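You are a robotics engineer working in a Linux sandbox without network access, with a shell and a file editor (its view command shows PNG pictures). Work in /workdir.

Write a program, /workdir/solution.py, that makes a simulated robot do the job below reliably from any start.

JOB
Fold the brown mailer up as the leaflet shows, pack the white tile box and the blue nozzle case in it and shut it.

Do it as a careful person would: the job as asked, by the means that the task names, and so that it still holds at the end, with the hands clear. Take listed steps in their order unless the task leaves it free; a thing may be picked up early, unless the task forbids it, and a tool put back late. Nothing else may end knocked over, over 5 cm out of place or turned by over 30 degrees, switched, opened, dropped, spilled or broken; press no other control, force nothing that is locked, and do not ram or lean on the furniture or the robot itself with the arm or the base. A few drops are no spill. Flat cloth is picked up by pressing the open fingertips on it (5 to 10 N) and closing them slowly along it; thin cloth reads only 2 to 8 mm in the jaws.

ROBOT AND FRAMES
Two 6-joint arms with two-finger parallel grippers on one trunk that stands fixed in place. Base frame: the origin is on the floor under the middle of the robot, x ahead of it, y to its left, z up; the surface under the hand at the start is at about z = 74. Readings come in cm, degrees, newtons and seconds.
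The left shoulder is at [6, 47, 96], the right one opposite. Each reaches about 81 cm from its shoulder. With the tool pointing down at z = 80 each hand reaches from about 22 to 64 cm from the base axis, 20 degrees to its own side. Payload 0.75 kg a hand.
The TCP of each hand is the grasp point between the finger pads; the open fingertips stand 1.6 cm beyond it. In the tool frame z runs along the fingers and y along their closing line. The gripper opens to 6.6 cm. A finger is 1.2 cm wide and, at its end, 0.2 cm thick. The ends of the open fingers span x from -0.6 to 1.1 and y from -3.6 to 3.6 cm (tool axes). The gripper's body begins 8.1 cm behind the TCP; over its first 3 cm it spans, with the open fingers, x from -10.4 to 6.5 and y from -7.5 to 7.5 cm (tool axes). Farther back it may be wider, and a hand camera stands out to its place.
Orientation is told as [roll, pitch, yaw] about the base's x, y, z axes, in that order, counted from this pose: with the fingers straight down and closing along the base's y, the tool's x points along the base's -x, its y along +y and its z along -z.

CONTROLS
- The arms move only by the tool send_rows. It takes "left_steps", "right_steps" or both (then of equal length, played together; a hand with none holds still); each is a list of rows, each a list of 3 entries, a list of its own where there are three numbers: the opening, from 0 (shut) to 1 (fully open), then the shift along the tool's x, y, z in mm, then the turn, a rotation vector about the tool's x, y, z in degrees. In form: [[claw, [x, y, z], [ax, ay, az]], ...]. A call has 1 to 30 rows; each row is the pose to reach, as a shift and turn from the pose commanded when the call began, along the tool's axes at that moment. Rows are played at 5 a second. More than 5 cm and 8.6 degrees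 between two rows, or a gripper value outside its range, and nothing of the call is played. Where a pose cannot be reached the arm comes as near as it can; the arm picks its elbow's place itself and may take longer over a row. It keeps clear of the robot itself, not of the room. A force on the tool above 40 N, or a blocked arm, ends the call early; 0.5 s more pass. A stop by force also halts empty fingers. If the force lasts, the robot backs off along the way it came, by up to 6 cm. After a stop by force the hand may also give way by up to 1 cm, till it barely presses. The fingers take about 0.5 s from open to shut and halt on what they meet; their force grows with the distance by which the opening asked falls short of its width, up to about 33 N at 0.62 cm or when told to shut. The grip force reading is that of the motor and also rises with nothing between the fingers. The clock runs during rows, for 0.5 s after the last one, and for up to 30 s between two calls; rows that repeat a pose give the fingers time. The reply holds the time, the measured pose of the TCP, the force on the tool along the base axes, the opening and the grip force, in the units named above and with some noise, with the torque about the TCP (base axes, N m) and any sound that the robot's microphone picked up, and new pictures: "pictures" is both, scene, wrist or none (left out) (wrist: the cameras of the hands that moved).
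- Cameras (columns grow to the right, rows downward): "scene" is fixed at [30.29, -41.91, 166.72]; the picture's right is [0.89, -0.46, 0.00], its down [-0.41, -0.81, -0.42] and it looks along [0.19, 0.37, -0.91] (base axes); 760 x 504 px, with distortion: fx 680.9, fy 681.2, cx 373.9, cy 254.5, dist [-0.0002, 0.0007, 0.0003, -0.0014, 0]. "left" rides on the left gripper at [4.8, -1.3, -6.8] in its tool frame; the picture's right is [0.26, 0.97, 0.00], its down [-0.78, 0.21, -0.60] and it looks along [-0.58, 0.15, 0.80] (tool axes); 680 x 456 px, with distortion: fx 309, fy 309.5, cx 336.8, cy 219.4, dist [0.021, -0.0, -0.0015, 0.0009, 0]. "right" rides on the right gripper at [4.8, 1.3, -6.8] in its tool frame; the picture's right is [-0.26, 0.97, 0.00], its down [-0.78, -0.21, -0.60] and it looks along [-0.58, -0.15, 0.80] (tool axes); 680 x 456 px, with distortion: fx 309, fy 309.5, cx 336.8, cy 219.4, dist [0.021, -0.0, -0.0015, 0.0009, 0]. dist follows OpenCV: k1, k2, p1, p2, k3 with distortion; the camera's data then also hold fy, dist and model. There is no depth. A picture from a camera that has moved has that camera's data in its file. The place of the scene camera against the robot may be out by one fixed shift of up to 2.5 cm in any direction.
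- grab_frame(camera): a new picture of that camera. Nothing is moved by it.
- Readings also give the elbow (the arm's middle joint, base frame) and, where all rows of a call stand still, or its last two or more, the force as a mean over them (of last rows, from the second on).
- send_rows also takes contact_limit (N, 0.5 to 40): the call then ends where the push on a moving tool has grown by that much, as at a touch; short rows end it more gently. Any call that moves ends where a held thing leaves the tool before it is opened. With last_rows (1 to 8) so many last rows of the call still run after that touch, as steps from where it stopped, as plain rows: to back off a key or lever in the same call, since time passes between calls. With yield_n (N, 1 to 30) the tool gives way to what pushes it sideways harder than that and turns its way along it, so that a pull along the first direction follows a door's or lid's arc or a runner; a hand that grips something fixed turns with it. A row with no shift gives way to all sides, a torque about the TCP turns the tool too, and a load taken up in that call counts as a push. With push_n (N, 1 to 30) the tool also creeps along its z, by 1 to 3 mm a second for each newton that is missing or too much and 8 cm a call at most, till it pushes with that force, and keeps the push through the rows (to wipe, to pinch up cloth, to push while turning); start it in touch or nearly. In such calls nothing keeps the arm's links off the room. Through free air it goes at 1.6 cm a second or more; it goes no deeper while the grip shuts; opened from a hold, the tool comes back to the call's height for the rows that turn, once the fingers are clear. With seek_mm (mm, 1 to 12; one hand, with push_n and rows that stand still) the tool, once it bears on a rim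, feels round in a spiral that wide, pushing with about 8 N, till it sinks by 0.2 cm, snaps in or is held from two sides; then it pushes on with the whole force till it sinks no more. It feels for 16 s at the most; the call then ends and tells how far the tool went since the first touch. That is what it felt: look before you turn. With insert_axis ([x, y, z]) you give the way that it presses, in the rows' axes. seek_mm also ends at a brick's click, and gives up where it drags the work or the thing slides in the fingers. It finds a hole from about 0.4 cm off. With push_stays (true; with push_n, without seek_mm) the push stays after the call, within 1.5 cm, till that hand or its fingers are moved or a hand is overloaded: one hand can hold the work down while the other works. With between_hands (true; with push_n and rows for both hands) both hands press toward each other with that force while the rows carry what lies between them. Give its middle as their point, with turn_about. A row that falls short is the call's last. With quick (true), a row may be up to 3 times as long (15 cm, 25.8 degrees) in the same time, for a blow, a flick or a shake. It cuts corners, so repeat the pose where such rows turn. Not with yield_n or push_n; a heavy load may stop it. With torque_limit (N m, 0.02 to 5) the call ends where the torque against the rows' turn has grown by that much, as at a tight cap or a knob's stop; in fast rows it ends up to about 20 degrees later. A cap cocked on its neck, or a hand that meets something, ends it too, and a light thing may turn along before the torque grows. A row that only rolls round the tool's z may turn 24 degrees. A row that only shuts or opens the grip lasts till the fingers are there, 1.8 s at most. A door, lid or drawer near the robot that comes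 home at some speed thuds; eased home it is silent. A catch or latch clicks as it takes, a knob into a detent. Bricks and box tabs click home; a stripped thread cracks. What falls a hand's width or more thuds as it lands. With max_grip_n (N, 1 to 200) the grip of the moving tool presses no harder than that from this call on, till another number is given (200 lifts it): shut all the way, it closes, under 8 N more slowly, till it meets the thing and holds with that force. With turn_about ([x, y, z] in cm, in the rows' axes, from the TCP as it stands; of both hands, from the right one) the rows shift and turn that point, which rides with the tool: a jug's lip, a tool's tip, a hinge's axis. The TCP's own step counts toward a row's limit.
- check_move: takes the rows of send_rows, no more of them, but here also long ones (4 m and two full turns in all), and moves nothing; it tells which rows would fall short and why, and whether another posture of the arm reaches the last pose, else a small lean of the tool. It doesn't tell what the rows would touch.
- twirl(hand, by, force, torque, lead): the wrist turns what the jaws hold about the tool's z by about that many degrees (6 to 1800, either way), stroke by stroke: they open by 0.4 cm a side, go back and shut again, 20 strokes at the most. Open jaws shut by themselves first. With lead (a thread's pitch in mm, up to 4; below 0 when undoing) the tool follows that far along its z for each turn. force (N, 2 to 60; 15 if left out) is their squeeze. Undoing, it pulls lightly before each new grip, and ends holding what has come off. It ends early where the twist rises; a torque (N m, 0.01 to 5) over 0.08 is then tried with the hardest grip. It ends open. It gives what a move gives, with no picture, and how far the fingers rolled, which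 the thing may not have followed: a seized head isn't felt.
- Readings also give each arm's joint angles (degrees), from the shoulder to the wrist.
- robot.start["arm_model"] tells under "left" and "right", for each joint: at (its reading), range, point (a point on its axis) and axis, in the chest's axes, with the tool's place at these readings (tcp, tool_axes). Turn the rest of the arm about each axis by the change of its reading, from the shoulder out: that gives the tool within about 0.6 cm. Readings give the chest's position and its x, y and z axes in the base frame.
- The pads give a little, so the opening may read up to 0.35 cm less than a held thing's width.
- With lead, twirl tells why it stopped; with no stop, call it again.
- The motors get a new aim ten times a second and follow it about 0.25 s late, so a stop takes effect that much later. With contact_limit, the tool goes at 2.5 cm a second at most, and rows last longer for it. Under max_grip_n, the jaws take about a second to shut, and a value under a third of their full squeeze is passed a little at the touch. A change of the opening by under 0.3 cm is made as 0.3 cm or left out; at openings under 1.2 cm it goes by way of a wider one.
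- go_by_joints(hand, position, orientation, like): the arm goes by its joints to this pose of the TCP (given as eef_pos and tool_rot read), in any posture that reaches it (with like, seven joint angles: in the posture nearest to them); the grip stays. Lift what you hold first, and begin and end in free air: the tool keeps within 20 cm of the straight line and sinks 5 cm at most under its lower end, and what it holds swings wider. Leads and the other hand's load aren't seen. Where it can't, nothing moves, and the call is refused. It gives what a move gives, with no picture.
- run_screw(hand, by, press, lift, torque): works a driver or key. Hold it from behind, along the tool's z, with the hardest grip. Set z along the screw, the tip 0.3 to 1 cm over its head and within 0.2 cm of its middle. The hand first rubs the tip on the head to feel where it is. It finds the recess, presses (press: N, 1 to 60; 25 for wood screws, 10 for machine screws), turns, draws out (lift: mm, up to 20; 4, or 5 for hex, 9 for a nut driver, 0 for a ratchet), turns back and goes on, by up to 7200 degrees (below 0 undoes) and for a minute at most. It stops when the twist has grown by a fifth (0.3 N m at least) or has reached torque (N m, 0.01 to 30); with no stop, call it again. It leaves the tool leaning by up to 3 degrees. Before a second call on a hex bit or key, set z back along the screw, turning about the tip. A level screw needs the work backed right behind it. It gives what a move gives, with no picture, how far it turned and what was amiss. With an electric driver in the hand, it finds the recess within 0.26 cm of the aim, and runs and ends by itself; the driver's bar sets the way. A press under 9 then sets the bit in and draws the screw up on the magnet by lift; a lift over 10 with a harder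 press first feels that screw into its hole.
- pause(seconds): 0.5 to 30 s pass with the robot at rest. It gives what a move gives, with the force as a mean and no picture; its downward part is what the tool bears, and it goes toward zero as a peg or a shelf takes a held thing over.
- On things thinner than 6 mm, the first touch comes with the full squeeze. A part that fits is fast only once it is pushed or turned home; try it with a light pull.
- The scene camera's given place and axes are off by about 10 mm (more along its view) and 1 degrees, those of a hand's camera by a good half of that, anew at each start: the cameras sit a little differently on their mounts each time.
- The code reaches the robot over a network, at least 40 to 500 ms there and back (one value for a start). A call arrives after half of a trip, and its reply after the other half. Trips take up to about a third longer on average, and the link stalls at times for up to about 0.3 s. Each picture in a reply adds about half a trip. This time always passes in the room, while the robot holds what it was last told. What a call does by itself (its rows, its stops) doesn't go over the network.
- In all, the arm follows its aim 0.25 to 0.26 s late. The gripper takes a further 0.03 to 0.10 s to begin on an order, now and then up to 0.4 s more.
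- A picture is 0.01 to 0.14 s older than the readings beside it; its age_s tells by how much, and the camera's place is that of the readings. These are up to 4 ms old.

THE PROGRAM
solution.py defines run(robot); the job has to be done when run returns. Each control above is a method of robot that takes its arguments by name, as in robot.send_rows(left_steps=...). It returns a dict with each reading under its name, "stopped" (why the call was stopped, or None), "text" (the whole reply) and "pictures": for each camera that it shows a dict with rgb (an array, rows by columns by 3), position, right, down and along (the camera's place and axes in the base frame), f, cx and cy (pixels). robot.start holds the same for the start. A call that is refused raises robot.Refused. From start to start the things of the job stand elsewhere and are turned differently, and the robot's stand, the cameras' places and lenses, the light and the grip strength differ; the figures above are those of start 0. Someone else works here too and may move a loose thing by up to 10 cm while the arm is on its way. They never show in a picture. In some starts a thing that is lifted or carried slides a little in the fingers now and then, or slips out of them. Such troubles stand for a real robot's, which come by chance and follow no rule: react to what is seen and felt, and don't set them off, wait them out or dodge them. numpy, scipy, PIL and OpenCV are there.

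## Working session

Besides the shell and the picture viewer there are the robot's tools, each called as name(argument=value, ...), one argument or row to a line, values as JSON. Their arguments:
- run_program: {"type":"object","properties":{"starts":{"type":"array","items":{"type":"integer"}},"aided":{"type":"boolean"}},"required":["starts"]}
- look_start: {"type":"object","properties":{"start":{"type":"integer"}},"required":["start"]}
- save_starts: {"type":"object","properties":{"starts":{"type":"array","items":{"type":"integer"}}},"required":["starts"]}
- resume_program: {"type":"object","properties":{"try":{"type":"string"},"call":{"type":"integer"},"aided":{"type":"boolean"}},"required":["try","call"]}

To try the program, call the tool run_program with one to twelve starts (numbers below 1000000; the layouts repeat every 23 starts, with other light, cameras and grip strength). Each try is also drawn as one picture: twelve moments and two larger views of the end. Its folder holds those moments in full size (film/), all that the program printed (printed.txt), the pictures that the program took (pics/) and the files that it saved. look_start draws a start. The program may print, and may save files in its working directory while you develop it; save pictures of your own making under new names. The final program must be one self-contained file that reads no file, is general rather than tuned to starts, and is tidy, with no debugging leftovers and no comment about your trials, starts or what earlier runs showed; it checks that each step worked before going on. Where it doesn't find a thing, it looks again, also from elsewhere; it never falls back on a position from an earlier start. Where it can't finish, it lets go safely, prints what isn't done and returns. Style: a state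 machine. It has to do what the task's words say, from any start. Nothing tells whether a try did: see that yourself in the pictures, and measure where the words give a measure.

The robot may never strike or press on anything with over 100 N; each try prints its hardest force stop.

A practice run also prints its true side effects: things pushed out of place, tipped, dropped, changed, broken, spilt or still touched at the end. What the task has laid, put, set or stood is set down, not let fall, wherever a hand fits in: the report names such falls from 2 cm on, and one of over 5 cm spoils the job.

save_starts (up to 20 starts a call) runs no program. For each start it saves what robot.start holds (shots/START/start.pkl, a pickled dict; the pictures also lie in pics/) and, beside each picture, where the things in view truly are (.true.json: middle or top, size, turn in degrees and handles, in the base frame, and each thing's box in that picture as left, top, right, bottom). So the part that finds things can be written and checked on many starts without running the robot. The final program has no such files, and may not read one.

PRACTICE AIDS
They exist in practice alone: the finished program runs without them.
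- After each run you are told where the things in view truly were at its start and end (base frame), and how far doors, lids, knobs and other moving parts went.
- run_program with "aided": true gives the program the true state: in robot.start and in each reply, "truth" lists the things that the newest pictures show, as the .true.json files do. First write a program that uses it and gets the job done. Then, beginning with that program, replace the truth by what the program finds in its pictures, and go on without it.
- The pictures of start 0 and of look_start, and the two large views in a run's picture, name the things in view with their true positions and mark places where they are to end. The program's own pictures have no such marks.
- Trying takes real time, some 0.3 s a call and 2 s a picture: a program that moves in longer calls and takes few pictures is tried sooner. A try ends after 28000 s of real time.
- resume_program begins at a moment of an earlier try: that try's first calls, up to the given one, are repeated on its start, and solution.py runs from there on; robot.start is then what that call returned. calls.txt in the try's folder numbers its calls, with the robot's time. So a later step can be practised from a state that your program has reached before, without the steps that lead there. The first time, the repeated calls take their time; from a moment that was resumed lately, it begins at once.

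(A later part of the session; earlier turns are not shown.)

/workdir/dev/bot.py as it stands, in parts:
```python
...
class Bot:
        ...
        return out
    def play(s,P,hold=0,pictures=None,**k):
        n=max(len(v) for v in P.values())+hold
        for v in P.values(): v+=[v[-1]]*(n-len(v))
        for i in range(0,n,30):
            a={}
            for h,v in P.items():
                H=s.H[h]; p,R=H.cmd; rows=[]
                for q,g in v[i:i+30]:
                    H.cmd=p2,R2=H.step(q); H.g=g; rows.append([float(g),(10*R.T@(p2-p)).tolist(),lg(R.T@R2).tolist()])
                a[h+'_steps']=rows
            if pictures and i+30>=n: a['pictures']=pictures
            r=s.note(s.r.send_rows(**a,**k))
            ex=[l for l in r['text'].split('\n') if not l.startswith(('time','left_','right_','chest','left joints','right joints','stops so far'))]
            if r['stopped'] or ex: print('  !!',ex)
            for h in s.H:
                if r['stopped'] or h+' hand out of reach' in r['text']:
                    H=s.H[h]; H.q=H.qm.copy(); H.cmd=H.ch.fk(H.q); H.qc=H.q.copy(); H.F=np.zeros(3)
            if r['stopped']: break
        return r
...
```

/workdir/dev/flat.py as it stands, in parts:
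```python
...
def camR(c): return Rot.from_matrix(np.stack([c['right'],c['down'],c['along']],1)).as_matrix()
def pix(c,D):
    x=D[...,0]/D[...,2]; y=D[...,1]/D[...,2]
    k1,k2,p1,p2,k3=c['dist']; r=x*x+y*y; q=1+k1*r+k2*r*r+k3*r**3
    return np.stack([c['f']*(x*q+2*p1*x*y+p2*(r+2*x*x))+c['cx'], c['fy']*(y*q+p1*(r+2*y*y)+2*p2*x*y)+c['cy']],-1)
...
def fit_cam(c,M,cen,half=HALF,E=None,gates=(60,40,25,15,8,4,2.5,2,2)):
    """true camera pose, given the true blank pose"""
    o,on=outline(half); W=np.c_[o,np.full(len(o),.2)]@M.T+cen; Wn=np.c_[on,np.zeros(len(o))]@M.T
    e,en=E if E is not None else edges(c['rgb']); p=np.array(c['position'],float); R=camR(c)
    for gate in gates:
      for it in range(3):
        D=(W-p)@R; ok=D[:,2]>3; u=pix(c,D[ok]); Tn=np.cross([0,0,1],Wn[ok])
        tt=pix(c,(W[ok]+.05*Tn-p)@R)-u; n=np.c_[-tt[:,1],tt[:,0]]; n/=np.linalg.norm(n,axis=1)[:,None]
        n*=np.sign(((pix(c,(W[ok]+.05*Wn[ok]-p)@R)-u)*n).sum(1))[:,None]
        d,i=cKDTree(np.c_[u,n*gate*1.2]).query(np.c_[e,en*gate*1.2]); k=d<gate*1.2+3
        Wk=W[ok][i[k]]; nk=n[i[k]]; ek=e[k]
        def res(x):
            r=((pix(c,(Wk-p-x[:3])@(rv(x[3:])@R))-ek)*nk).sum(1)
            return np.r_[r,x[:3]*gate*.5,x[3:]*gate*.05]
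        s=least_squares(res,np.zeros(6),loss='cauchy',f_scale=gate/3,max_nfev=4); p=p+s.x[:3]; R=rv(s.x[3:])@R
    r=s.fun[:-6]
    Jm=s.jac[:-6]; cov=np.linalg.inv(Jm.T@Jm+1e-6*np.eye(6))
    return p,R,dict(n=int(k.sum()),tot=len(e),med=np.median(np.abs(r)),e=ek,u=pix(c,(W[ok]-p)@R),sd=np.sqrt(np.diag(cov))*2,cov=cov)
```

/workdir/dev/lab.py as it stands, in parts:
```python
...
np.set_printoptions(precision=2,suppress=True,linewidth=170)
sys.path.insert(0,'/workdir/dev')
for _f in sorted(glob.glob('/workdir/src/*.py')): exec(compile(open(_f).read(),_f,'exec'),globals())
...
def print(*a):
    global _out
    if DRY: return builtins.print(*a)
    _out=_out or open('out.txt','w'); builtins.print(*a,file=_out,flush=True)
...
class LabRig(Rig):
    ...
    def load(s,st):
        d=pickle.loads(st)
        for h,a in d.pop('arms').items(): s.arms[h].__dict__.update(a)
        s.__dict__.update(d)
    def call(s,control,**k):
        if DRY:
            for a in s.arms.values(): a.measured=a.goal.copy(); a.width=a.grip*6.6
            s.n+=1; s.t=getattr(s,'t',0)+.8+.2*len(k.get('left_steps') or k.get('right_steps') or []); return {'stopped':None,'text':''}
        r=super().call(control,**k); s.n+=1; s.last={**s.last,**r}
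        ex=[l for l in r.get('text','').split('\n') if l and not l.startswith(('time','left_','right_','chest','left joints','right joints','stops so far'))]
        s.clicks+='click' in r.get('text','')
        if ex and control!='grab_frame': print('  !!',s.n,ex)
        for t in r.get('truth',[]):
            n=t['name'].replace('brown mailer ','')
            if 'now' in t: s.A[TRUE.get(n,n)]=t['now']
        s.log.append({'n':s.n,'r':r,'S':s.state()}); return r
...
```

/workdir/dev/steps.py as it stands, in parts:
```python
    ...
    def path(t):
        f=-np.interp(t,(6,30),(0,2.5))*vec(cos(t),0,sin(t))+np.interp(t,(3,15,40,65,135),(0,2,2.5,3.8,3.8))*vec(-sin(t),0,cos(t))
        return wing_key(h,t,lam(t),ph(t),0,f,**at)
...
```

View /tmp/a.png

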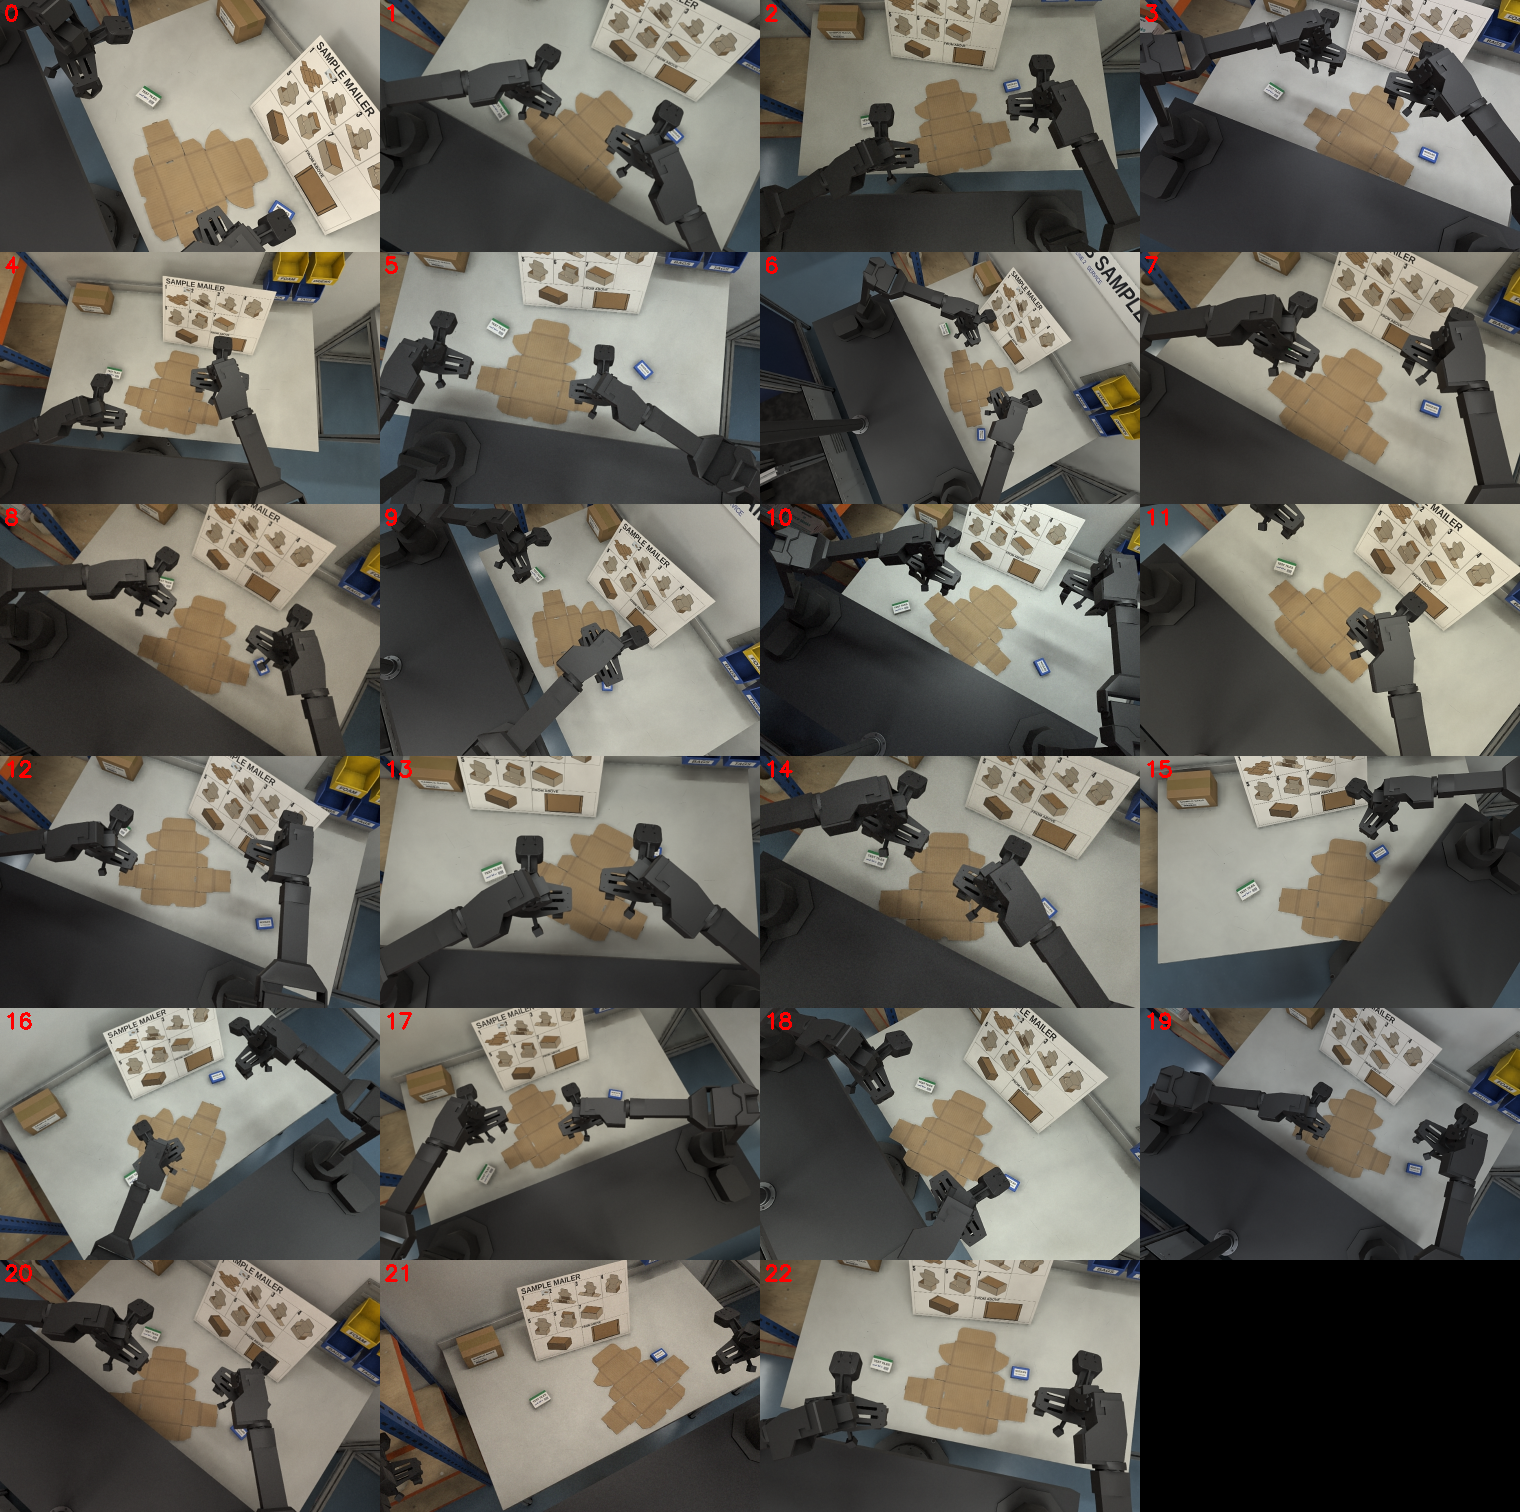

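```bash
cd /workdir && cat > /tmp/top.py <<'EOF'
import sys; sys.path.insert(0,'/workdir/dev')
from lab import *
import flat,json
ims=[]; S=3
for i in range(23):
    st=pickle.load(open(f'shots/{i}/start.pkl','rb')); c=st['pictures']['scene']
    X,Y=np.meshgrid(np.arange(90,10,-1/S),np.arange(60,-60,-1/S),indexing='ij'); P=np.stack([X,Y,74+0*X],-1)
    u=flat.pix(c,(P-c['position'])@flat.camR(c)).astype(np.float32); im=cv2.remap(c['rgb'][...,::-1].copy(),u[...,0],u[...,1],cv2.INTER_LINEAR)
    px=lambda p: np.round(np.c_[(60-p[:,1])*S,(90-p[:,0])*S]).astype(np.int32)
    for p in PANELS.values(): cv2.polylines(im,[px(np.array(p.outline)+[35.3,0])],True,(0,0,255),1)
    T=json.load(open(f'shots/{i}/pics/000_scene.true.json')); T=T if isinstance(T,list) else T['things']
    o=f'{i} cam {np.round(c["position"])} f{c["f"]:.0f} chest {st["chest position"]}'
    for t in T:
        if t['name'] in('white tile box','blue nozzle case','brown mailer'): cv2.circle(im,tuple(px(np.array([t['centre']]))[0]),3,(0,255,0),-1); o+=f" | {t['name'][:5]} {t['centre'][:2]} {t['yaw']+90*(t['name'][1]=='r'):.0f}"
    builtins.print(o); cv2.putText(im,str(i),(4,20),0,.7,(0,0,255),2); ims.append(im)
ims.append(ims[0]*0); cv2.imwrite('/tmp/a.png',np.vstack([np.hstack(ims[i:i+4]) for i in range(0,24,4)]))
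EOF
python3 /tmp/top.py
```

```text
0 cam [ 30. -42. 167.] f681 chest [0.02, -0.02, 96.0] | brown [39.3, -17.6] -7 | white [43.8, 12.0] -64 | blue  [60.2, -37.0] -65
1 cam [ 23.  -2. 174.] f565 chest [0.01, 0.0, 96.01] | brown [26.6, -0.1] -16 | white [27.5, 28.8] -115 | blue  [49.0, -28.3] -108
2 cam [ 25. -17. 169.] f490 chest [0.01, 0.01, 96.0] | brown [35.6, -19.1] 11 | white [44.7, 13.2] -81 | blue  [57.6, -42.1] -77
3 cam [  2.  -5. 167.] f518 chest [0.0, 0.0, 96.0] | brown [27.4, -4.7] -11 | white [35.5, 32.3] -103 | blue  [32.9, -29.4] -93
4 cam [ 27. -25. 172.] f443 chest [0.01, 0.0, 95.98] | brown [38.1, -17.0] -8 | white [50.1, 10.6] -98 | blue  [51.2, -37.5] -77
5 cam [ 22.  11. 171.] f556 chest [0.01, -0.0, 96.0] | brown [30.4, 24.0] -3 | white [49.8, 41.1] -112 | blue  [42.5, -11.7] -131
6 cam [ 17. -13. 174.] f367 chest [0.01, -0.01, 96.0] | brown [34.1, -6.0] -16 | white [38.6, 28.7] -97 | blue  [29.2, -31.3] -117
7 cam [ 10. -17. 166.] f587 chest [-0.0, 0.01, 95.99] | brown [28.7, -6.9] -6 | white [40.7, 14.3] -46 | blue  [46.4, -35.4] -84
8 cam [ 19.  -7. 168.] f499 chest [-0.02, -0.0, 96.0] | brown [28.1, -3.3] 17 | white [47.5, 22.8] -72 | blue  [39.6, -25.8] -125
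9 cam [ 31. -40. 166.] f450 chest [0.0, 0.01, 95.99] | brown [41.0, -14.8] -16 | white [44.5, 15.1] -78 | blue  [48.6, -41.2] -119
10 cam [  2. -19. 170.] f484 chest [-0.01, -0.0, 96.01] | brown [31.0, -5.9] -17 | white [26.8, 22.7] -43 | blue  [32.5, -38.1] -129
11 cam [ 21. -11. 168.] f554 chest [0.01, -0.0, 96.03] | brown [32.0, 5.1] -4 | white [40.5, 28.8] -66 | blue  [42.2, -24.0] -121
12 cam [ 13. -29. 170.] f515 chest [0.01, 0.01, 96.0] | brown [36.8, -14.6] 18 | white [47.7, 12.8] -108 | blue  [32.8, -51.2] -64
13 cam [ 22.  -1. 172.] f603 chest [-0.02, -0.01, 96.0] | brown [35.6, -4.4] -25 | white [42.1, 24.3] -64 | blue  [51.2, -26.1] -97
14 cam [ 11.  -4. 170.] f607 chest [0.02, 0.01, 95.98] | brown [29.6, 4.8] 25 | white [32.7, 32.1] -81 | blue  [43.1, -23.8] -113
15 cam [ 24.  13. 188.] f647 chest [0.02, 0.01, 96.01] | brown [30.4, -5.7] -60 | white [59.2, 9.2] -109 | blue  [31.2, -30.0] -109
16 cam [ 13.   6. 200.] f674 chest [0.01, -0.0, 96.0] | brown [38.3, -14.0] 32 | white [42.7, 9.1] -92 | blue  [57.6, -40.7] -106
17 cam [  7.  10. 171.] f461 chest [-0.02, 0.01, 95.99] | brown [35.8, 5.3] 11 | white [29.4, 34.4] -48 | blue  [42.4, -28.5] -122
18 cam [ 29. -32. 164.] f482 chest [-0.0, -0.0, 96.01] | brown [36.2, -18.1] 31 | white [44.5, 7.9] -55 | blue  [50.0, -40.5] -64
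19 cam [ 21. -16. 173.] f467 chest [0.0, 0.01, 96.01] | brown [32.6, -13.8] 11 | white [37.3, 13.6] -71 | blue  [41.7, -43.9] -69
20 cam [ 16. -18. 168.] f506 chest [-0.01, -0.01, 95.99] | brown [25.0, -0.1] 31 | white [46.0, 22.1] -73 | blue  [36.6, -27.8] -100
21 cam [  9.  24. 178.] f586 chest [-0.0, 0.01, 95.99] | brown [38.8, -25.5] 15 | white [54.4, 12.9] -83 | blue  [50.3, -38.6] -85
22 cam [ 30. -18. 167.] f538 chest [0.01, 0.0, 95.99] | brown [39.4, -22.4] 0 | white [45.7, 8.4] -95 | blue  [51.8, -39.1] -89
```

View /tmp/a.png

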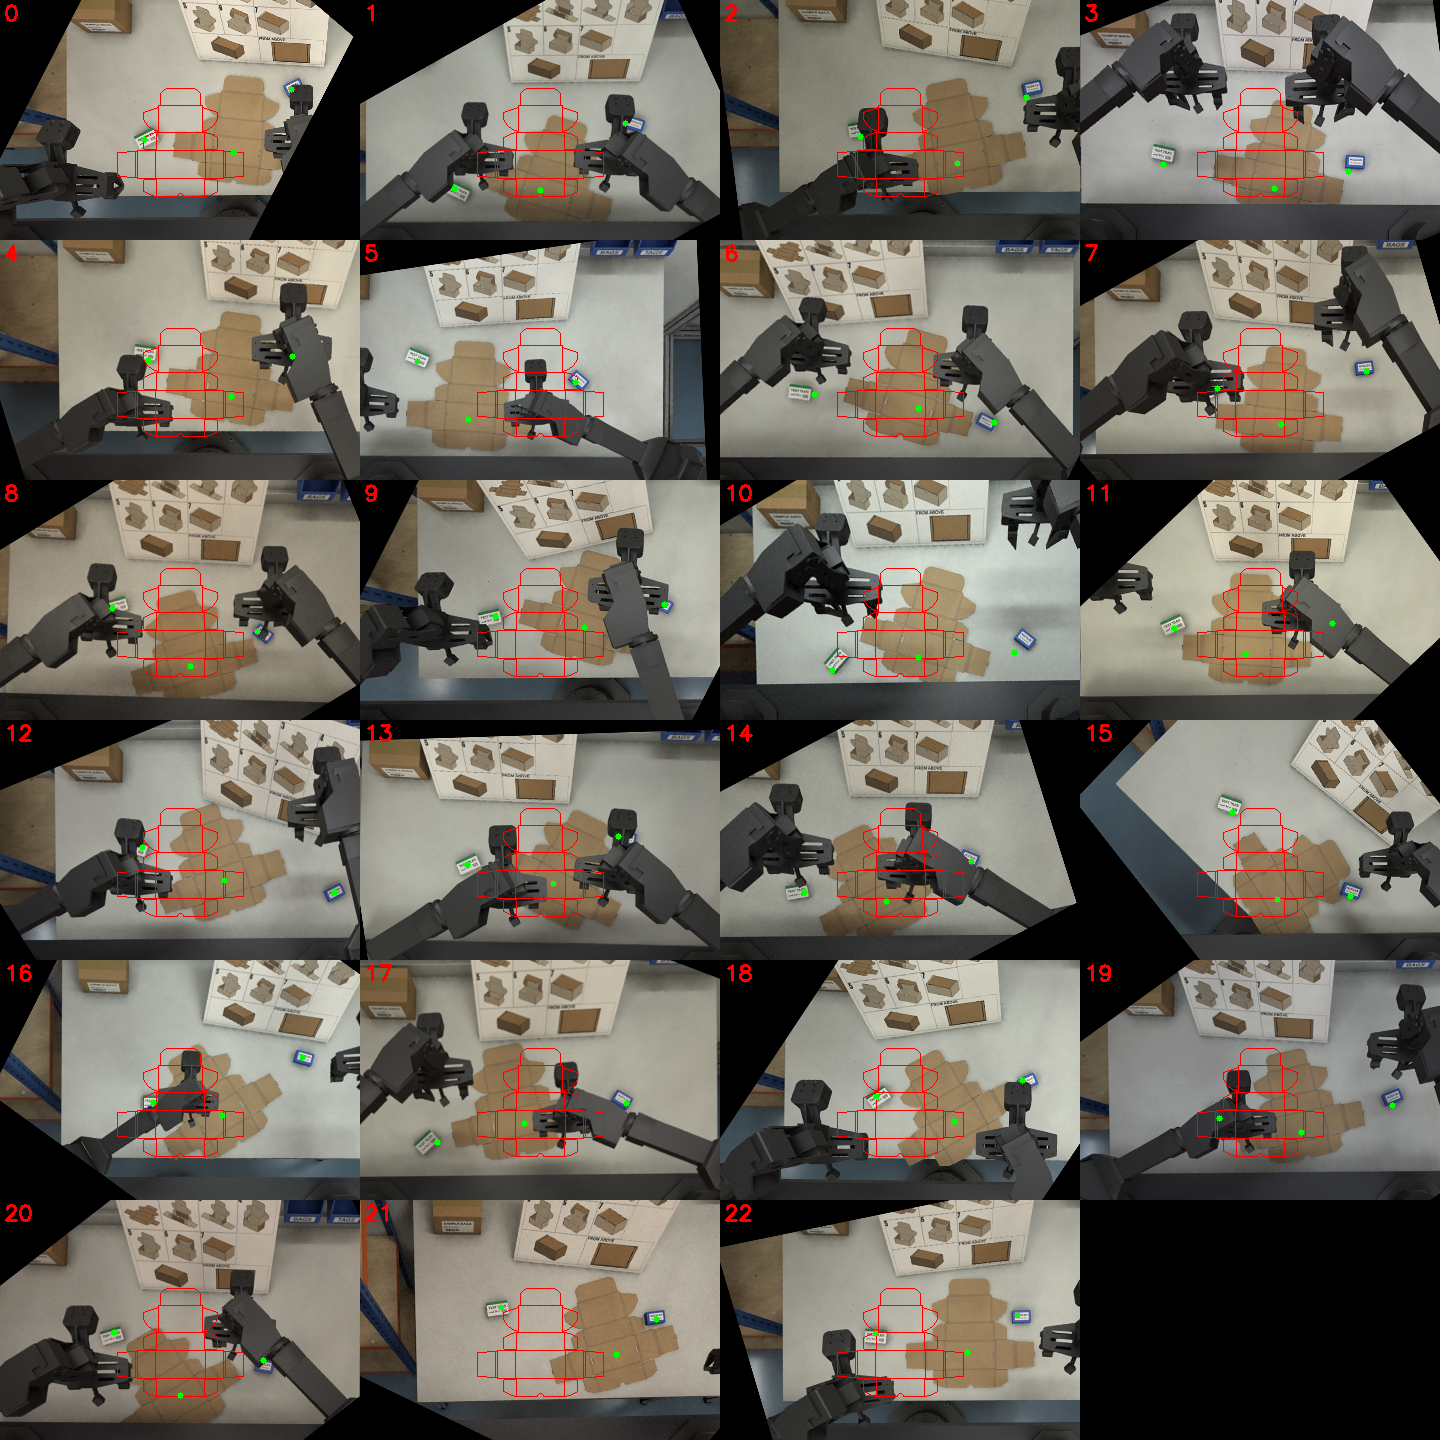

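```bash
cd /workdir; ls; ls dev src; wc -l src/* dev/*.py; cat src/a_motion.py
```

```text
dev
pics
runs
shots
solution.py
src
start0
dev:
__pycache__
base0.py
bot.py
cal1.py
cal11.pkl
cal2.py
cal3.py
chk.py
dims.py
dry.py
flat.py
fr1.py
fr2.py
fr3.py
geo.py
go.sh
hull.py
kin.py
l2.sh
lab.py
last.sh
lock
mont.py
rect.py
srch.py
steps.py

src:
a_motion.py
b_mailer.py
  289 src/a_motion.py
   58 src/b_mailer.py
   19 dev/base0.py
  214 dev/bot.py
   25 dev/cal1.py
   29 dev/cal2.py
   21 dev/cal3.py
   15 dev/chk.py
   24 dev/dims.py
    4 dev/dry.py
   55 dev/flat.py
   21 dev/fr1.py
   26 dev/fr2.py
   32 dev/fr3.py
   80 dev/geo.py
   16 dev/hull.py
   34 dev/kin.py
   82 dev/lab.py
   12 dev/mont.py
   18 dev/rect.py
   28 dev/srch.py
  255 dev/steps.py
 1357 total
import cv2
import numpy as np
from collections import namedtuple
from scipy.optimize import least_squares
from scipy.spatial import cKDTree
from scipy.spatial.transform import Rotation

# Units are cm, degrees and newtons throughout.
EX, EY, EZ = np.eye(3)
ZERO = np.zeros(3)
SIDE = {"left": 1, "right": -1}
OTHER = {"left": "right", "right": "left"}


class Trouble(Exception):
    """A step cannot be finished."""


# ---------------------------------------------------------------- geometry

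def sin(a):
    return np.sin(np.radians(a))


def cos(a):
    return np.cos(np.radians(a))


def vec(*v):
    return np.array(v, float)


def norm(v):
    return float(np.linalg.norm(v))


def unit(v):
    return np.asarray(v, float) / norm(v)


def rot(v):
    """Rotation matrix of a rotation vector."""
    return cv2.Rodrigues(np.radians(np.asarray(v, float)))[0]


def rotvec(R):
    return Rotation.from_matrix(R).as_rotvec(degrees=True)


def tool(z, x):
    """Tool axes with the fingers along z and the camera side toward x."""
    z = unit(z)
    x = unit(x - z * (x @ z))
    return np.stack([x, np.cross(z, x), z], 1)


def aim(hand, azimuth, elevation, roll):
    """Tool axes for a hand that reaches in from its own side of the mailer.

    Azimuth swings the wrist toward the lid. At roll 0 the camera hangs below
    the fingers, at -90 it faces the robot, at 180 it is on top."""
    s = SIDE[hand]
    flat = vec(sin(azimuth), s * cos(azimuth), 0)
    below = flat * sin(elevation) - EZ * cos(elevation)
    across = vec(cos(azimuth), -s * sin(azimuth), 0)
    return tool(-flat * cos(elevation) - EZ * sin(elevation), below * cos(roll) + across * sin(roll))


# -------------------------------------------------------------------- arms

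# A goal for a hand in the mailer's frame: the point midway between the
# fingertips, the tool's axes, the opening and the force that it is to exert.
Key = namedtuple("Key", "p R grip force", defaults=[ZERO])

TIP = 1.6
HALF_OPENING = 3.3
JOINTS = [0, 1, 3, 4, 5, 6]
JOINT_STIFFNESS = vec(.75, 4, 4, .175, .65, .175)
JOINT_LAG = vec(.18, .75, .5, .1, .3, .25)
JOINT_SAG = vec(0, .45, -.1, 0, .1, 0)


def finger_key(p, R, grip, side, force=ZERO):
    """The key that puts the pad of the finger on the given side at p."""
    y = R[:, 1] * np.sign(R[:, 1] @ side)
    return Key(p - y * HALF_OPENING * grip - .45 * R[:, 0], R, grip, force)


class Arm:
    """Kinematics of one arm, its calibration and what it has been told."""

    def __init__(self, name, start):
        model = start["arm_model"][name]
        chest = vec(0, 0, round(start["chest position"][2]))
        self.name = name
        self.zero = np.array(model["at"])[JOINTS]
        self.limits = np.array(model["range"])[JOINTS]
        self.points = np.array(model["point"])[JOINTS] + chest
        self.axes = np.array([unit(a) for a in np.array(model["axis"])[JOINTS]])
        self.tcp = np.array(model["tcp"]) + chest
        self.tcp_axes = Rotation.from_matrix(np.array(model["tool_axes"]).T).as_matrix()
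        self.shoulder = vec(6, 47 * SIDE[name], chest[2])
        # Joint offsets, camera shift and turn, shoulder shift and turn.
        self.errors = np.zeros(18)
        self.grip = 1.0
        self.lagging = np.zeros(6)
        self.sag = JOINT_SAG.copy()
        self.read(start)
        self.reset()

    def chain(self, q):
        R, t, points, axes = np.eye(3), ZERO, [], []
        for point, axis, angle in zip(self.points, self.axes, q - self.zero):
            points.append(R @ point + t)
            axes.append(R @ axis)
            Q = rot(axis * angle)
            t, R = t + R @ (point - Q @ point), R @ Q
        return R @ self.tcp + t, R @ self.tcp_axes, np.array(points), np.array(axes)

    def invert(self, p, R, q):
        """Joint angles near q for a pose as the motors read it, and what is left over."""
        weight = vec(1, 1, 1, .3, .3, .3)
        for _ in range(40):
            p_now, R_now, points, axes = self.chain(q)
            miss = np.r_[p - p_now, rotvec(R @ R_now.T)] * weight
            if norm(miss) < .005:
                break
            J = np.vstack([np.radians(np.cross(axes, p_now - points)).T, axes.T]) * weight[:, None]
            dq = np.linalg.solve(J.T @ J + 1e-4 * np.eye(6), J.T @ miss)
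            q = np.clip(q + dq * min(1, 15 / np.abs(dq).max()), *self.limits.T)
        return q, norm(miss)

    def true_tcp(self, q, errors=None):
        e = self.errors if errors is None else errors
        p, R = self.chain(q + e[:6])[:2]
        B = rot(e[15:])
        return B @ (p - self.shoulder) + self.shoulder + e[12:15], B @ R

    def tip(self, q):
        p, R = self.true_tcp(q)
        return p + TIP * R[:, 2], R

    def solve(self, tip, R, q):
        e = self.errors
        B = rot(e[15:])
        p = B.T @ (tip - TIP * R[:, 2] - self.shoulder - e[12:15]) + self.shoulder
        q, miss = self.invert(p, B.T @ R, q + e[:6])
        return q - e[:6], miss

    def read(self, reply):
        R = Rotation.from_euler("xyz", reply[self.name + "_tool_rot"], degrees=True).as_matrix()
        q = np.array(reply[self.name + "_joint angles"])[JOINTS]
        self.measured = self.invert(np.array(reply[self.name + "_eef_pos"]), R * [-1, 1, -1], q)[0]
        self.width = reply[self.name + "_gripper_width"]

    def reset(self):
        """After a stop the robot takes the pose where it stands as the commanded one."""
        self.goal = self.measured.copy()
        self.force = ZERO
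        self.command = self.chain(self.goal)[:2]

    def lead(self, q, force):
        """The pose to command so that the soft joints stand at q and exert this force."""
        self.lagging = np.clip(self.lagging + (q - self.goal) / .25, -1, 1)
        self.goal, self.force = q, force
        p, R, points, axes = self.chain(q)
        torque = np.cross(axes, p + TIP * R[:, 2] - points) @ force / 100
        return self.chain(q + JOINT_LAG * self.lagging - self.sag + torque / JOINT_STIFFNESS)[:2]


class Rig:
    """Moves both hands through keys that are given in the mailer's frame."""

    def __init__(self, robot):
        self.robot = robot
        self.arms = {name: Arm(name, robot.start) for name in SIDE}
        self.origin, self.axes = vec(35, 0, 74), np.eye(3)

    def call(self, control, **arguments):
        reply = getattr(self.robot, control)(**arguments)
        if "left_eef_pos" in reply:
            for arm in self.arms.values():
                arm.read(reply)
        return reply

    def local(self, p, R):
        return self.axes.T @ (p - self.origin), self.axes.T @ R

    def key(self, hand):
        """What the hand was last told."""
        arm = self.arms[hand]
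        return Key(*self.local(*arm.tip(arm.goal)), arm.grip, self.axes.T @ arm.force)

    def at(self, hand):
        """Where the fingertips have got to."""
        arm = self.arms[hand]
        return self.local(*arm.tip(arm.measured))[0]

    def lag(self, hand):
        return self.key(hand).p - self.at(hand)

    def joints(self, hand, p, R, q):
        q, miss = self.arms[hand].solve(self.origin + self.axes @ p, self.axes @ R, q)
        if miss > .5:
            raise Trouble(f"a pose is out of the {hand} arm's reach")
        return q

    def posture(self, hand, key):
        """Joint angles for a key with the wrist bent downward, or None if it is out of reach."""
        arm = self.arms[hand]
        for forearm, roll in ((0, 0), (70, -110), (-70, 110), (40, 110), (-40, -110)):
            q, miss = arm.solve(self.origin + self.axes @ key.p, self.axes @ key.R, vec(45, 35, 95, forearm, 50, roll))
            if miss < .1 and q[4] > 0 and q[2] > 25:
                return q
        return None

    def travel(self, paths, **options):
        """Move through free air by the joints; each hand goes through its keys at its own pace."""
        plan = {}
        for hand, keys in paths.items():
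            arm, plan[hand] = self.arms[hand], []
            q = arm.goal
            for key in keys:
                end = self.posture(hand, key)
                if end is None:
                    raise Trouble(f"a pose is out of the {hand} arm's reach")
                way = [arm.tip(q + (end - q) * u) for u in np.linspace(0, 1, 9)]
                count = int(np.ceil(8 * max(max(norm(b[0] - a[0]) / 3.8, norm(rotvec(a[1].T @ b[1])) / 7.8, .1)
                                            for a, b in zip(way, way[1:]))))
                plan[hand] += [(q + (end - q) * u, key.grip, ZERO) for u in np.arange(1, count + 1) / count]
                q = end
        count = max(map(len, plan.values()))
        return self.play({hand: rows + rows[-1:] * (count - len(rows)) for hand, rows in plan.items()}, **options)

    def go(self, paths, step=.7, turn=6.5, dwell=0, **options):
        """Play each hand's keys in straight lines; keys of the same index are reached together."""
        last = {hand: self.key(hand) for hand in paths}
        plan = {hand: [] for hand in paths}
        for i in range(max(map(len, paths.values()))):
            goal = {hand: keys[min(i, len(keys) - 1)] for hand, keys in paths.items()}
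            count = int(np.ceil(max(max(1, norm(goal[h].p - a.p) / step, norm(rotvec(a.R.T @ goal[h].R)) / turn,
                                        norm((goal[h].force - a.force) * [1, 1, .3]) / 2) for h, a in last.items())))
            for hand, a in last.items():
                b = goal[hand]
                q = plan[hand][-1][0] if plan[hand] else self.arms[hand].goal
                swing = rotvec(a.R.T @ b.R)
                for u in np.arange(1, count + 1) / count:
                    q = self.joints(hand, a.p + (b.p - a.p) * u, a.R @ rot(swing * u), q)
                    plan[hand].append((q, a.grip + (b.grip - a.grip) * u, a.force + (b.force - a.force) * u))
            last = goal
        return self.play({hand: rows + rows[-1:] * dwell for hand, rows in plan.items()}, **options)

    def play(self, plan, **options):
        """Send rows of joint goals, opening and force. Tells whether all were played."""
        poses = {hand: [(*self.arms[hand].command, self.arms[hand].grip)] for hand in plan}
        for rows in zip(*plan.values()):
            ends = {h: (*self.arms[h].lead(q, self.axes @ force), grip) for h, (q, grip, force) in zip(plan, rows)}
            moves = {h: (p - poses[h][-1][0], rotvec(poses[h][-1][1].T @ R)) for h, (p, R, _) in ends.items()}
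            count = int(np.ceil(max(max(1, norm(d) / 4.8, norm(w) / 8.3) for d, w in moves.values())))
            for hand, (d, w) in moves.items():
                p, R, _ = poses[hand][-1]
                poses[hand] += [(p + d * u, R @ rot(w * u), ends[hand][2]) for u in np.arange(1, count + 1) / count]
        for i in range(0, len(next(iter(poses.values()))) - 1, 30):
            steps = {}
            for hand, track in poses.items():
                (p0, R0, _), *batch = track[i:i + 31]
                steps[hand + "_steps"] = [[float(np.clip(grip, 0, 1)), (10 * R0.T @ (p - p0)).tolist(),
                                           rotvec(R0.T @ R).tolist()] for p, R, grip in batch]
                self.arms[hand].command, self.arms[hand].grip = batch[-1][:2], batch[-1][2]
            reply = self.call("send_rows", **steps, **options)
            short = [hand for hand in SIDE if hand + " hand out of reach" in reply["text"]]
            for hand in SIDE if reply["stopped"] else short:
                self.arms[hand].reset()
            if reply["stopped"] or short:
                return False
        return True

    def settle(self, *hands, tolerance=.12):
        """In free air, trim the joints' commands until the fingertips are at their goal."""
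        for _ in range(3):
            off = [hand for hand in hands if norm(self.lag(hand)) > tolerance]
            if not off:
                return
            for arm in map(self.arms.get, off):
                miss = arm.goal - arm.measured
                miss[np.abs(miss) < .06] = 0
                arm.sag = arm.sag - miss * np.where(np.sign(miss) * arm.lagging > .9, .8, .3)
                arm.lagging = np.where(miss != 0, np.sign(miss), arm.lagging)
            self.play({hand: [(self.arms[hand].goal, self.arms[hand].grip, ZERO)] * 2 for hand in off})
```

```bash
cd /workdir; cat src/b_mailer.py; cat dev/lab.py; cat dev/dry.py; cat dev/last.sh dev/l2.sh dev/mont.py
```

```text
# ------------------------------------------------------------------ mailer
# The mailer's frame has its origin on the table under the middle of the base,
# x toward the lid, y to the left. Outlines are those of the flat blank.

CARD = .28
Panel = namedtuple("Panel", "parent hinge out outline")


def arc(x, y, radius, start, end, count):
    return [(x + radius * cos(a), y + radius * sin(a)) for a in np.linspace(start, end, count)]


def mirrored(half):
    return half + [(x, -y) for x, y in half[::-1]]


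def lay_out_panels():
    panels = {
        "base": Panel(None, ZERO, EX, mirrored([(-4.64, 8.33), (4.64, 8.33)])),
        "front": Panel("base", -4.64 * EX, -EX, mirrored(arc(-10.7, 0, 1.1, 15, 90, 4) + [(-10.7, 8), (-4.64, 8)])),
        "back": Panel("base", 4.64 * EX, EX, mirrored([(4.64, 8), (10.75, 8)])),
        "lid": Panel("back", 10.75 * EX, EX, mirrored([(10.75, 7.2), (19.7, 7.2)])),
        "tuck": Panel("lid", 19.7 * EX, EX, mirrored([(19.7, 6.7)] + arc(22.9, 4.4, 2.3, 90, 0, 5))),
    }
    ear = [(4.95, 8), (10.55, 8), (10.45, 9.7), (8.9, 12.2), (5.3, 12.2), (4.95, 11.9)]
    wing = [(10.95, 7.2), (11.6, 9.2), (13, 11), (14.9, 12.3), (17.2, 12.3), (19.1, 7.2)]
    for side, s in SIDE.items():
        for name, parent, outline in (
                ("front ear", "front", [(-x, y) for x, y in ear]),
                ("back ear", "back", ear),
                ("wing", "lid", wing),
                ("outer", "base", [(-4.78, 8.33), (4.78, 8.33), (4.78, 14.43), (-4.78, 14.43)]),
                ("top", side + " outer", [(-4.38, 14.43), (4.38, 14.43), (4.38, 15.1), (-4.38, 15.1)]),
                ("inner", side + " top", [(-4.35, 15.1), (4.35, 15.1), (4.05, 21.05), (-4.05, 21.05)])):
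            panels[f"{side} {name}"] = Panel(parent, s * outline[0][1] * EY, s * EY, [(x, s * y) for x, y in outline])
    return panels


PANELS = lay_out_panels()


def fold(angles):
    """Turn and shift of every panel for the given crease angles."""
    poses = {"base": (np.eye(3), ZERO)}
    for name, panel in list(PANELS.items())[1:]:
        R, t = poses[panel.parent]
        Q = rot(np.cross(panel.out, EZ) * angles.get(name, 0))
        hinge = panel.hinge + EZ * CARD / 2
        poses[name] = R @ Q, t + R @ (hinge - Q @ hinge)
    return poses


def spot(angles, name, x, y, z=0.0):
    """Where a point of the flat blank lies once folded, and the way its panel's inner face looks."""
    R, t = fold(angles)[name]
    return R @ vec(x, y, z) + t, R[:, 2]
"""development harness round the program in src/"""
import sys,os,glob,pickle,builtins,copy,types
import numpy as np
np.set_printoptions(precision=2,suppress=True,linewidth=170)
sys.path.insert(0,'/workdir/dev')
for _f in sorted(glob.glob('/workdir/src/*.py')): exec(compile(open(_f).read(),_f,'exec'),globals())
import geo
_out=None
def print(*a):
    global _out
    if DRY: return builtins.print(*a)
    _out=_out or open('out.txt','w'); builtins.print(*a,file=_out,flush=True)
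DRY=False
SHORT={'front':'F','back':'B','lid':'L','tuck':'T'}
for _s in SIDE:
    for _n,_k in(('front ear','FE'),('back ear','BE'),('wing','W'),('outer','O'),('top','P'),('inner','I')): SHORT[f'{_s} {_n}']=_s[0]+_k
TRUE={'front wall':'front','back wall':'back','lid':'lid','tuck flap':'tuck'}
for _s in SIDE:
    for _n,_k in(('front ear','front ear'),('back ear','back ear'),('lid wing','wing'),('outer wall','outer'),('wall top','top'),('inner wall','inner')): TRUE[f'{_s} {_n}']=f'{_s} {_k}'
class Fake:
    def __init__(s,start): s.start=start
class LabRig(Rig):
    def __init__(s,robot):
        s.n=0; s.clicks=0; s.log=[]; s.A={}; s.last=robot.start; s.worst={}; super().__init__(robot)
    def state(s): return pickle.dumps({k:({h:a.__dict__ for h,a in v.items()} if k=='arms' else v) for k,v in s.__dict__.items() if k not in('robot','log','last')})
    def load(s,st):
        d=pickle.loads(st)
        for h,a in d.pop('arms').items(): s.arms[h].__dict__.update(a)
        s.__dict__.update(d)
    def call(s,control,**k):
        if DRY:
            for a in s.arms.values(): a.measured=a.goal.copy(); a.width=a.grip*6.6
            s.n+=1; s.t=getattr(s,'t',0)+.8+.2*len(k.get('left_steps') or k.get('right_steps') or []); return {'stopped':None,'text':''}
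        r=super().call(control,**k); s.n+=1; s.last={**s.last,**r}
        ex=[l for l in r.get('text','').split('\n') if l and not l.startswith(('time','left_','right_','chest','left joints','right joints','stops so far'))]
        s.clicks+='click' in r.get('text','')
        if ex and control!='grab_frame': print('  !!',s.n,ex)
        for t in r.get('truth',[]):
            n=t['name'].replace('brown mailer ','')
            if 'now' in t: s.A[TRUE.get(n,n)]=t['now']
        s.log.append({'n':s.n,'r':r,'S':s.state()}); return r
    def play(s,plan,**k):
        if DRY and (sys._getframe(1).f_code.co_name=='travel'):
            a={SHORT[k]:v for k,v in s.A.items()}; worst={}; ap=99
            for i in range(len(next(iter(plan.values())))):
                K={h:(*s.local(*s.arms[h].tip(plan[h][i][0])),plan[h][i][1]) if h in plan else s.key(h)[:3] for h in SIDE}; ap=min(ap,geo.apart(K['left'],K['right']))
                for h in plan:
                    for n,v in geo.clear(*K[h],h,a,1.0).items(): worst[h[0]+':'+n]=min(v,worst.get(h[0]+':'+n,9))
            if worst or ap<2.5: print('   PATH in',sys._getframe(2).f_code.co_name,'apart',ap,geo.fmt(worst))
        return super().play(plan,**k)
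    def save(s):
        if not DRY: pickle.dump(s.log,open('log.pkl','wb'))
    def truth(s): return {t['name']:t for t in s.last.get('truth',[])}
    def true_frame(s):
        t=s.truth().get('brown mailer')
        if t and not DRY: s.origin=vec(*t['centre'][:2],74); s.axes=rot([0,0,t['yaw']+90])
    def pic(s,*cams):
        for c in cams: DRY or s.call('grab_frame',camera=c)
    def show(s,tag='',*hands,A=None):
        if DRY:
            if A: s.A.update(A)
            a={SHORT[k]:v for k,v in s.A.items()}; K={h:s.key(h) for h in SIDE}; o=f'{tag} t={s.t:.0f} apart={geo.apart(K["left"][:3],K["right"][:3])}'
            for h in hands: o+=f' | {h[0]} {K[h].p.round(1)} q{s.arms[h].goal.round(0).astype(int)} '+geo.fmt(geo.clear(*K[h][:3],h,a,.6))
            return print(o)
        o=f"#{s.n} {tag} t={s.last.get('time')}"; m=s.truth().get('brown mailer')
        for h in hands: o+=f" |{h[0]}{s.at(h).round(1)} d{-s.lag(h).round(1)} F{(s.axes.T@s.last[h+'_contact_force']).round(0).astype(int)} w{s.last[h+'_gripper_width']}"
        if m: o+=f" |box{m['centre'][:2]} {m['yaw']+90:.0f}"+(f" t{m['tilt']}" if m['tilt'] else '')
        seen={TRUE.get(n.replace('brown mailer ','')) for n in s.truth()}
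        print(o,' '.join(f"{SHORT.get(k,k)}={v:.0f}{'' if k in seen else '?'}" for k,v in s.A.items() if abs(v)>1.5))
def resume(robot,run,call):
    log={l.get('n',i):l for i,l in enumerate(pickle.load(open(f'/workdir/runs/{run}/log.pkl','rb')))}
    if DRY: robot=Fake(pickle.load(open(f'/workdir/shots/{run.split("start")[1]}/start.pkl','rb')))
    g=LabRig(robot)
    if 'S' in log[call]: g.load(log[call]['S'])
    else:
        import bot
        for h,H in pickle.loads(log[call]['H']).items(): g.arms[h].__dict__.update(errors=H.x,goal=H.q,command=H.cmd,lagging=H.dir,sag=H.bias,force=H.F,grip=H.g,measured=H.qm)
    g.n=call; g.last={**g.last,**log[call]['r']}
    if DRY:
        t=g.truth().get('brown mailer'); g.t=0
        if t: g.origin=vec(*t['centre'][:2],74); g.axes=rot([0,0,t['yaw']+90])
    return g
import sys; sys.path.insert(0,'/workdir/dev'); sys.path.insert(0,'/workdir')
import os; os.chdir('/tmp')
import lab; lab.DRY=True
import solution; solution.run(None)
#!/bin/bash
date +%T; n=$(ls /workdir/runs | tail -1 | cut -c1-3)
for d in /workdir/runs/${n}_*; do echo $d; cut -c1-${1:-220} $d/out.txt; grep -A14 Traceback $d/printed.txt; done; true
/workdir/dev/last.sh 400 | sed -E 's/ [lr](O|I|FE|BE|P)=[0-9-]+\??//g' | cut -c1-${1:-190}
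import sys,glob,cv2,numpy as np,os
a=sys.argv[1:]; d=sorted(glob.glob('/workdir/runs/*/'))[-1]
if a and os.path.isdir('/workdir/runs/'+a[0]): d='/workdir/runs/'+a.pop(0)+'/'
pat=a[0] if a else '*'; lo=int(a[1]) if len(a)>1 else 1; hi=int(a[2]) if len(a)>2 else 9999; W=int(a[3]) if len(a)>3 else 3
f=[x for x in sorted(glob.glob(d+f'pics/*{pat}.png')) if lo<=int(os.path.basename(x)[:3])<=hi]; w=1500//W; h=w*2//3; ims=[]
for x in f:
    im=cv2.imread(x)
    if 'scene' not in x: im=cv2.rotate(im,cv2.ROTATE_180)
    elif os.environ.get('CROP'): x0,y0,cw=map(int,os.environ['CROP'].split(',')); im=im[y0:y0+cw*2//3,x0:x0+cw]
    im=cv2.resize(im,(w,h),interpolation=cv2.INTER_AREA if im.shape[1]>w else cv2.INTER_CUBIC); cv2.putText(im,os.path.basename(x)[:-4],(4,16),0,.5,(0,0,255),1); ims.append(im)
while len(ims)%W: ims.append(ims[0]*0)
cv2.imwrite('/tmp/a.png',np.vstack([np.hstack(ims[i:i+W]) for i in range(0,len(ims),W)]))
```

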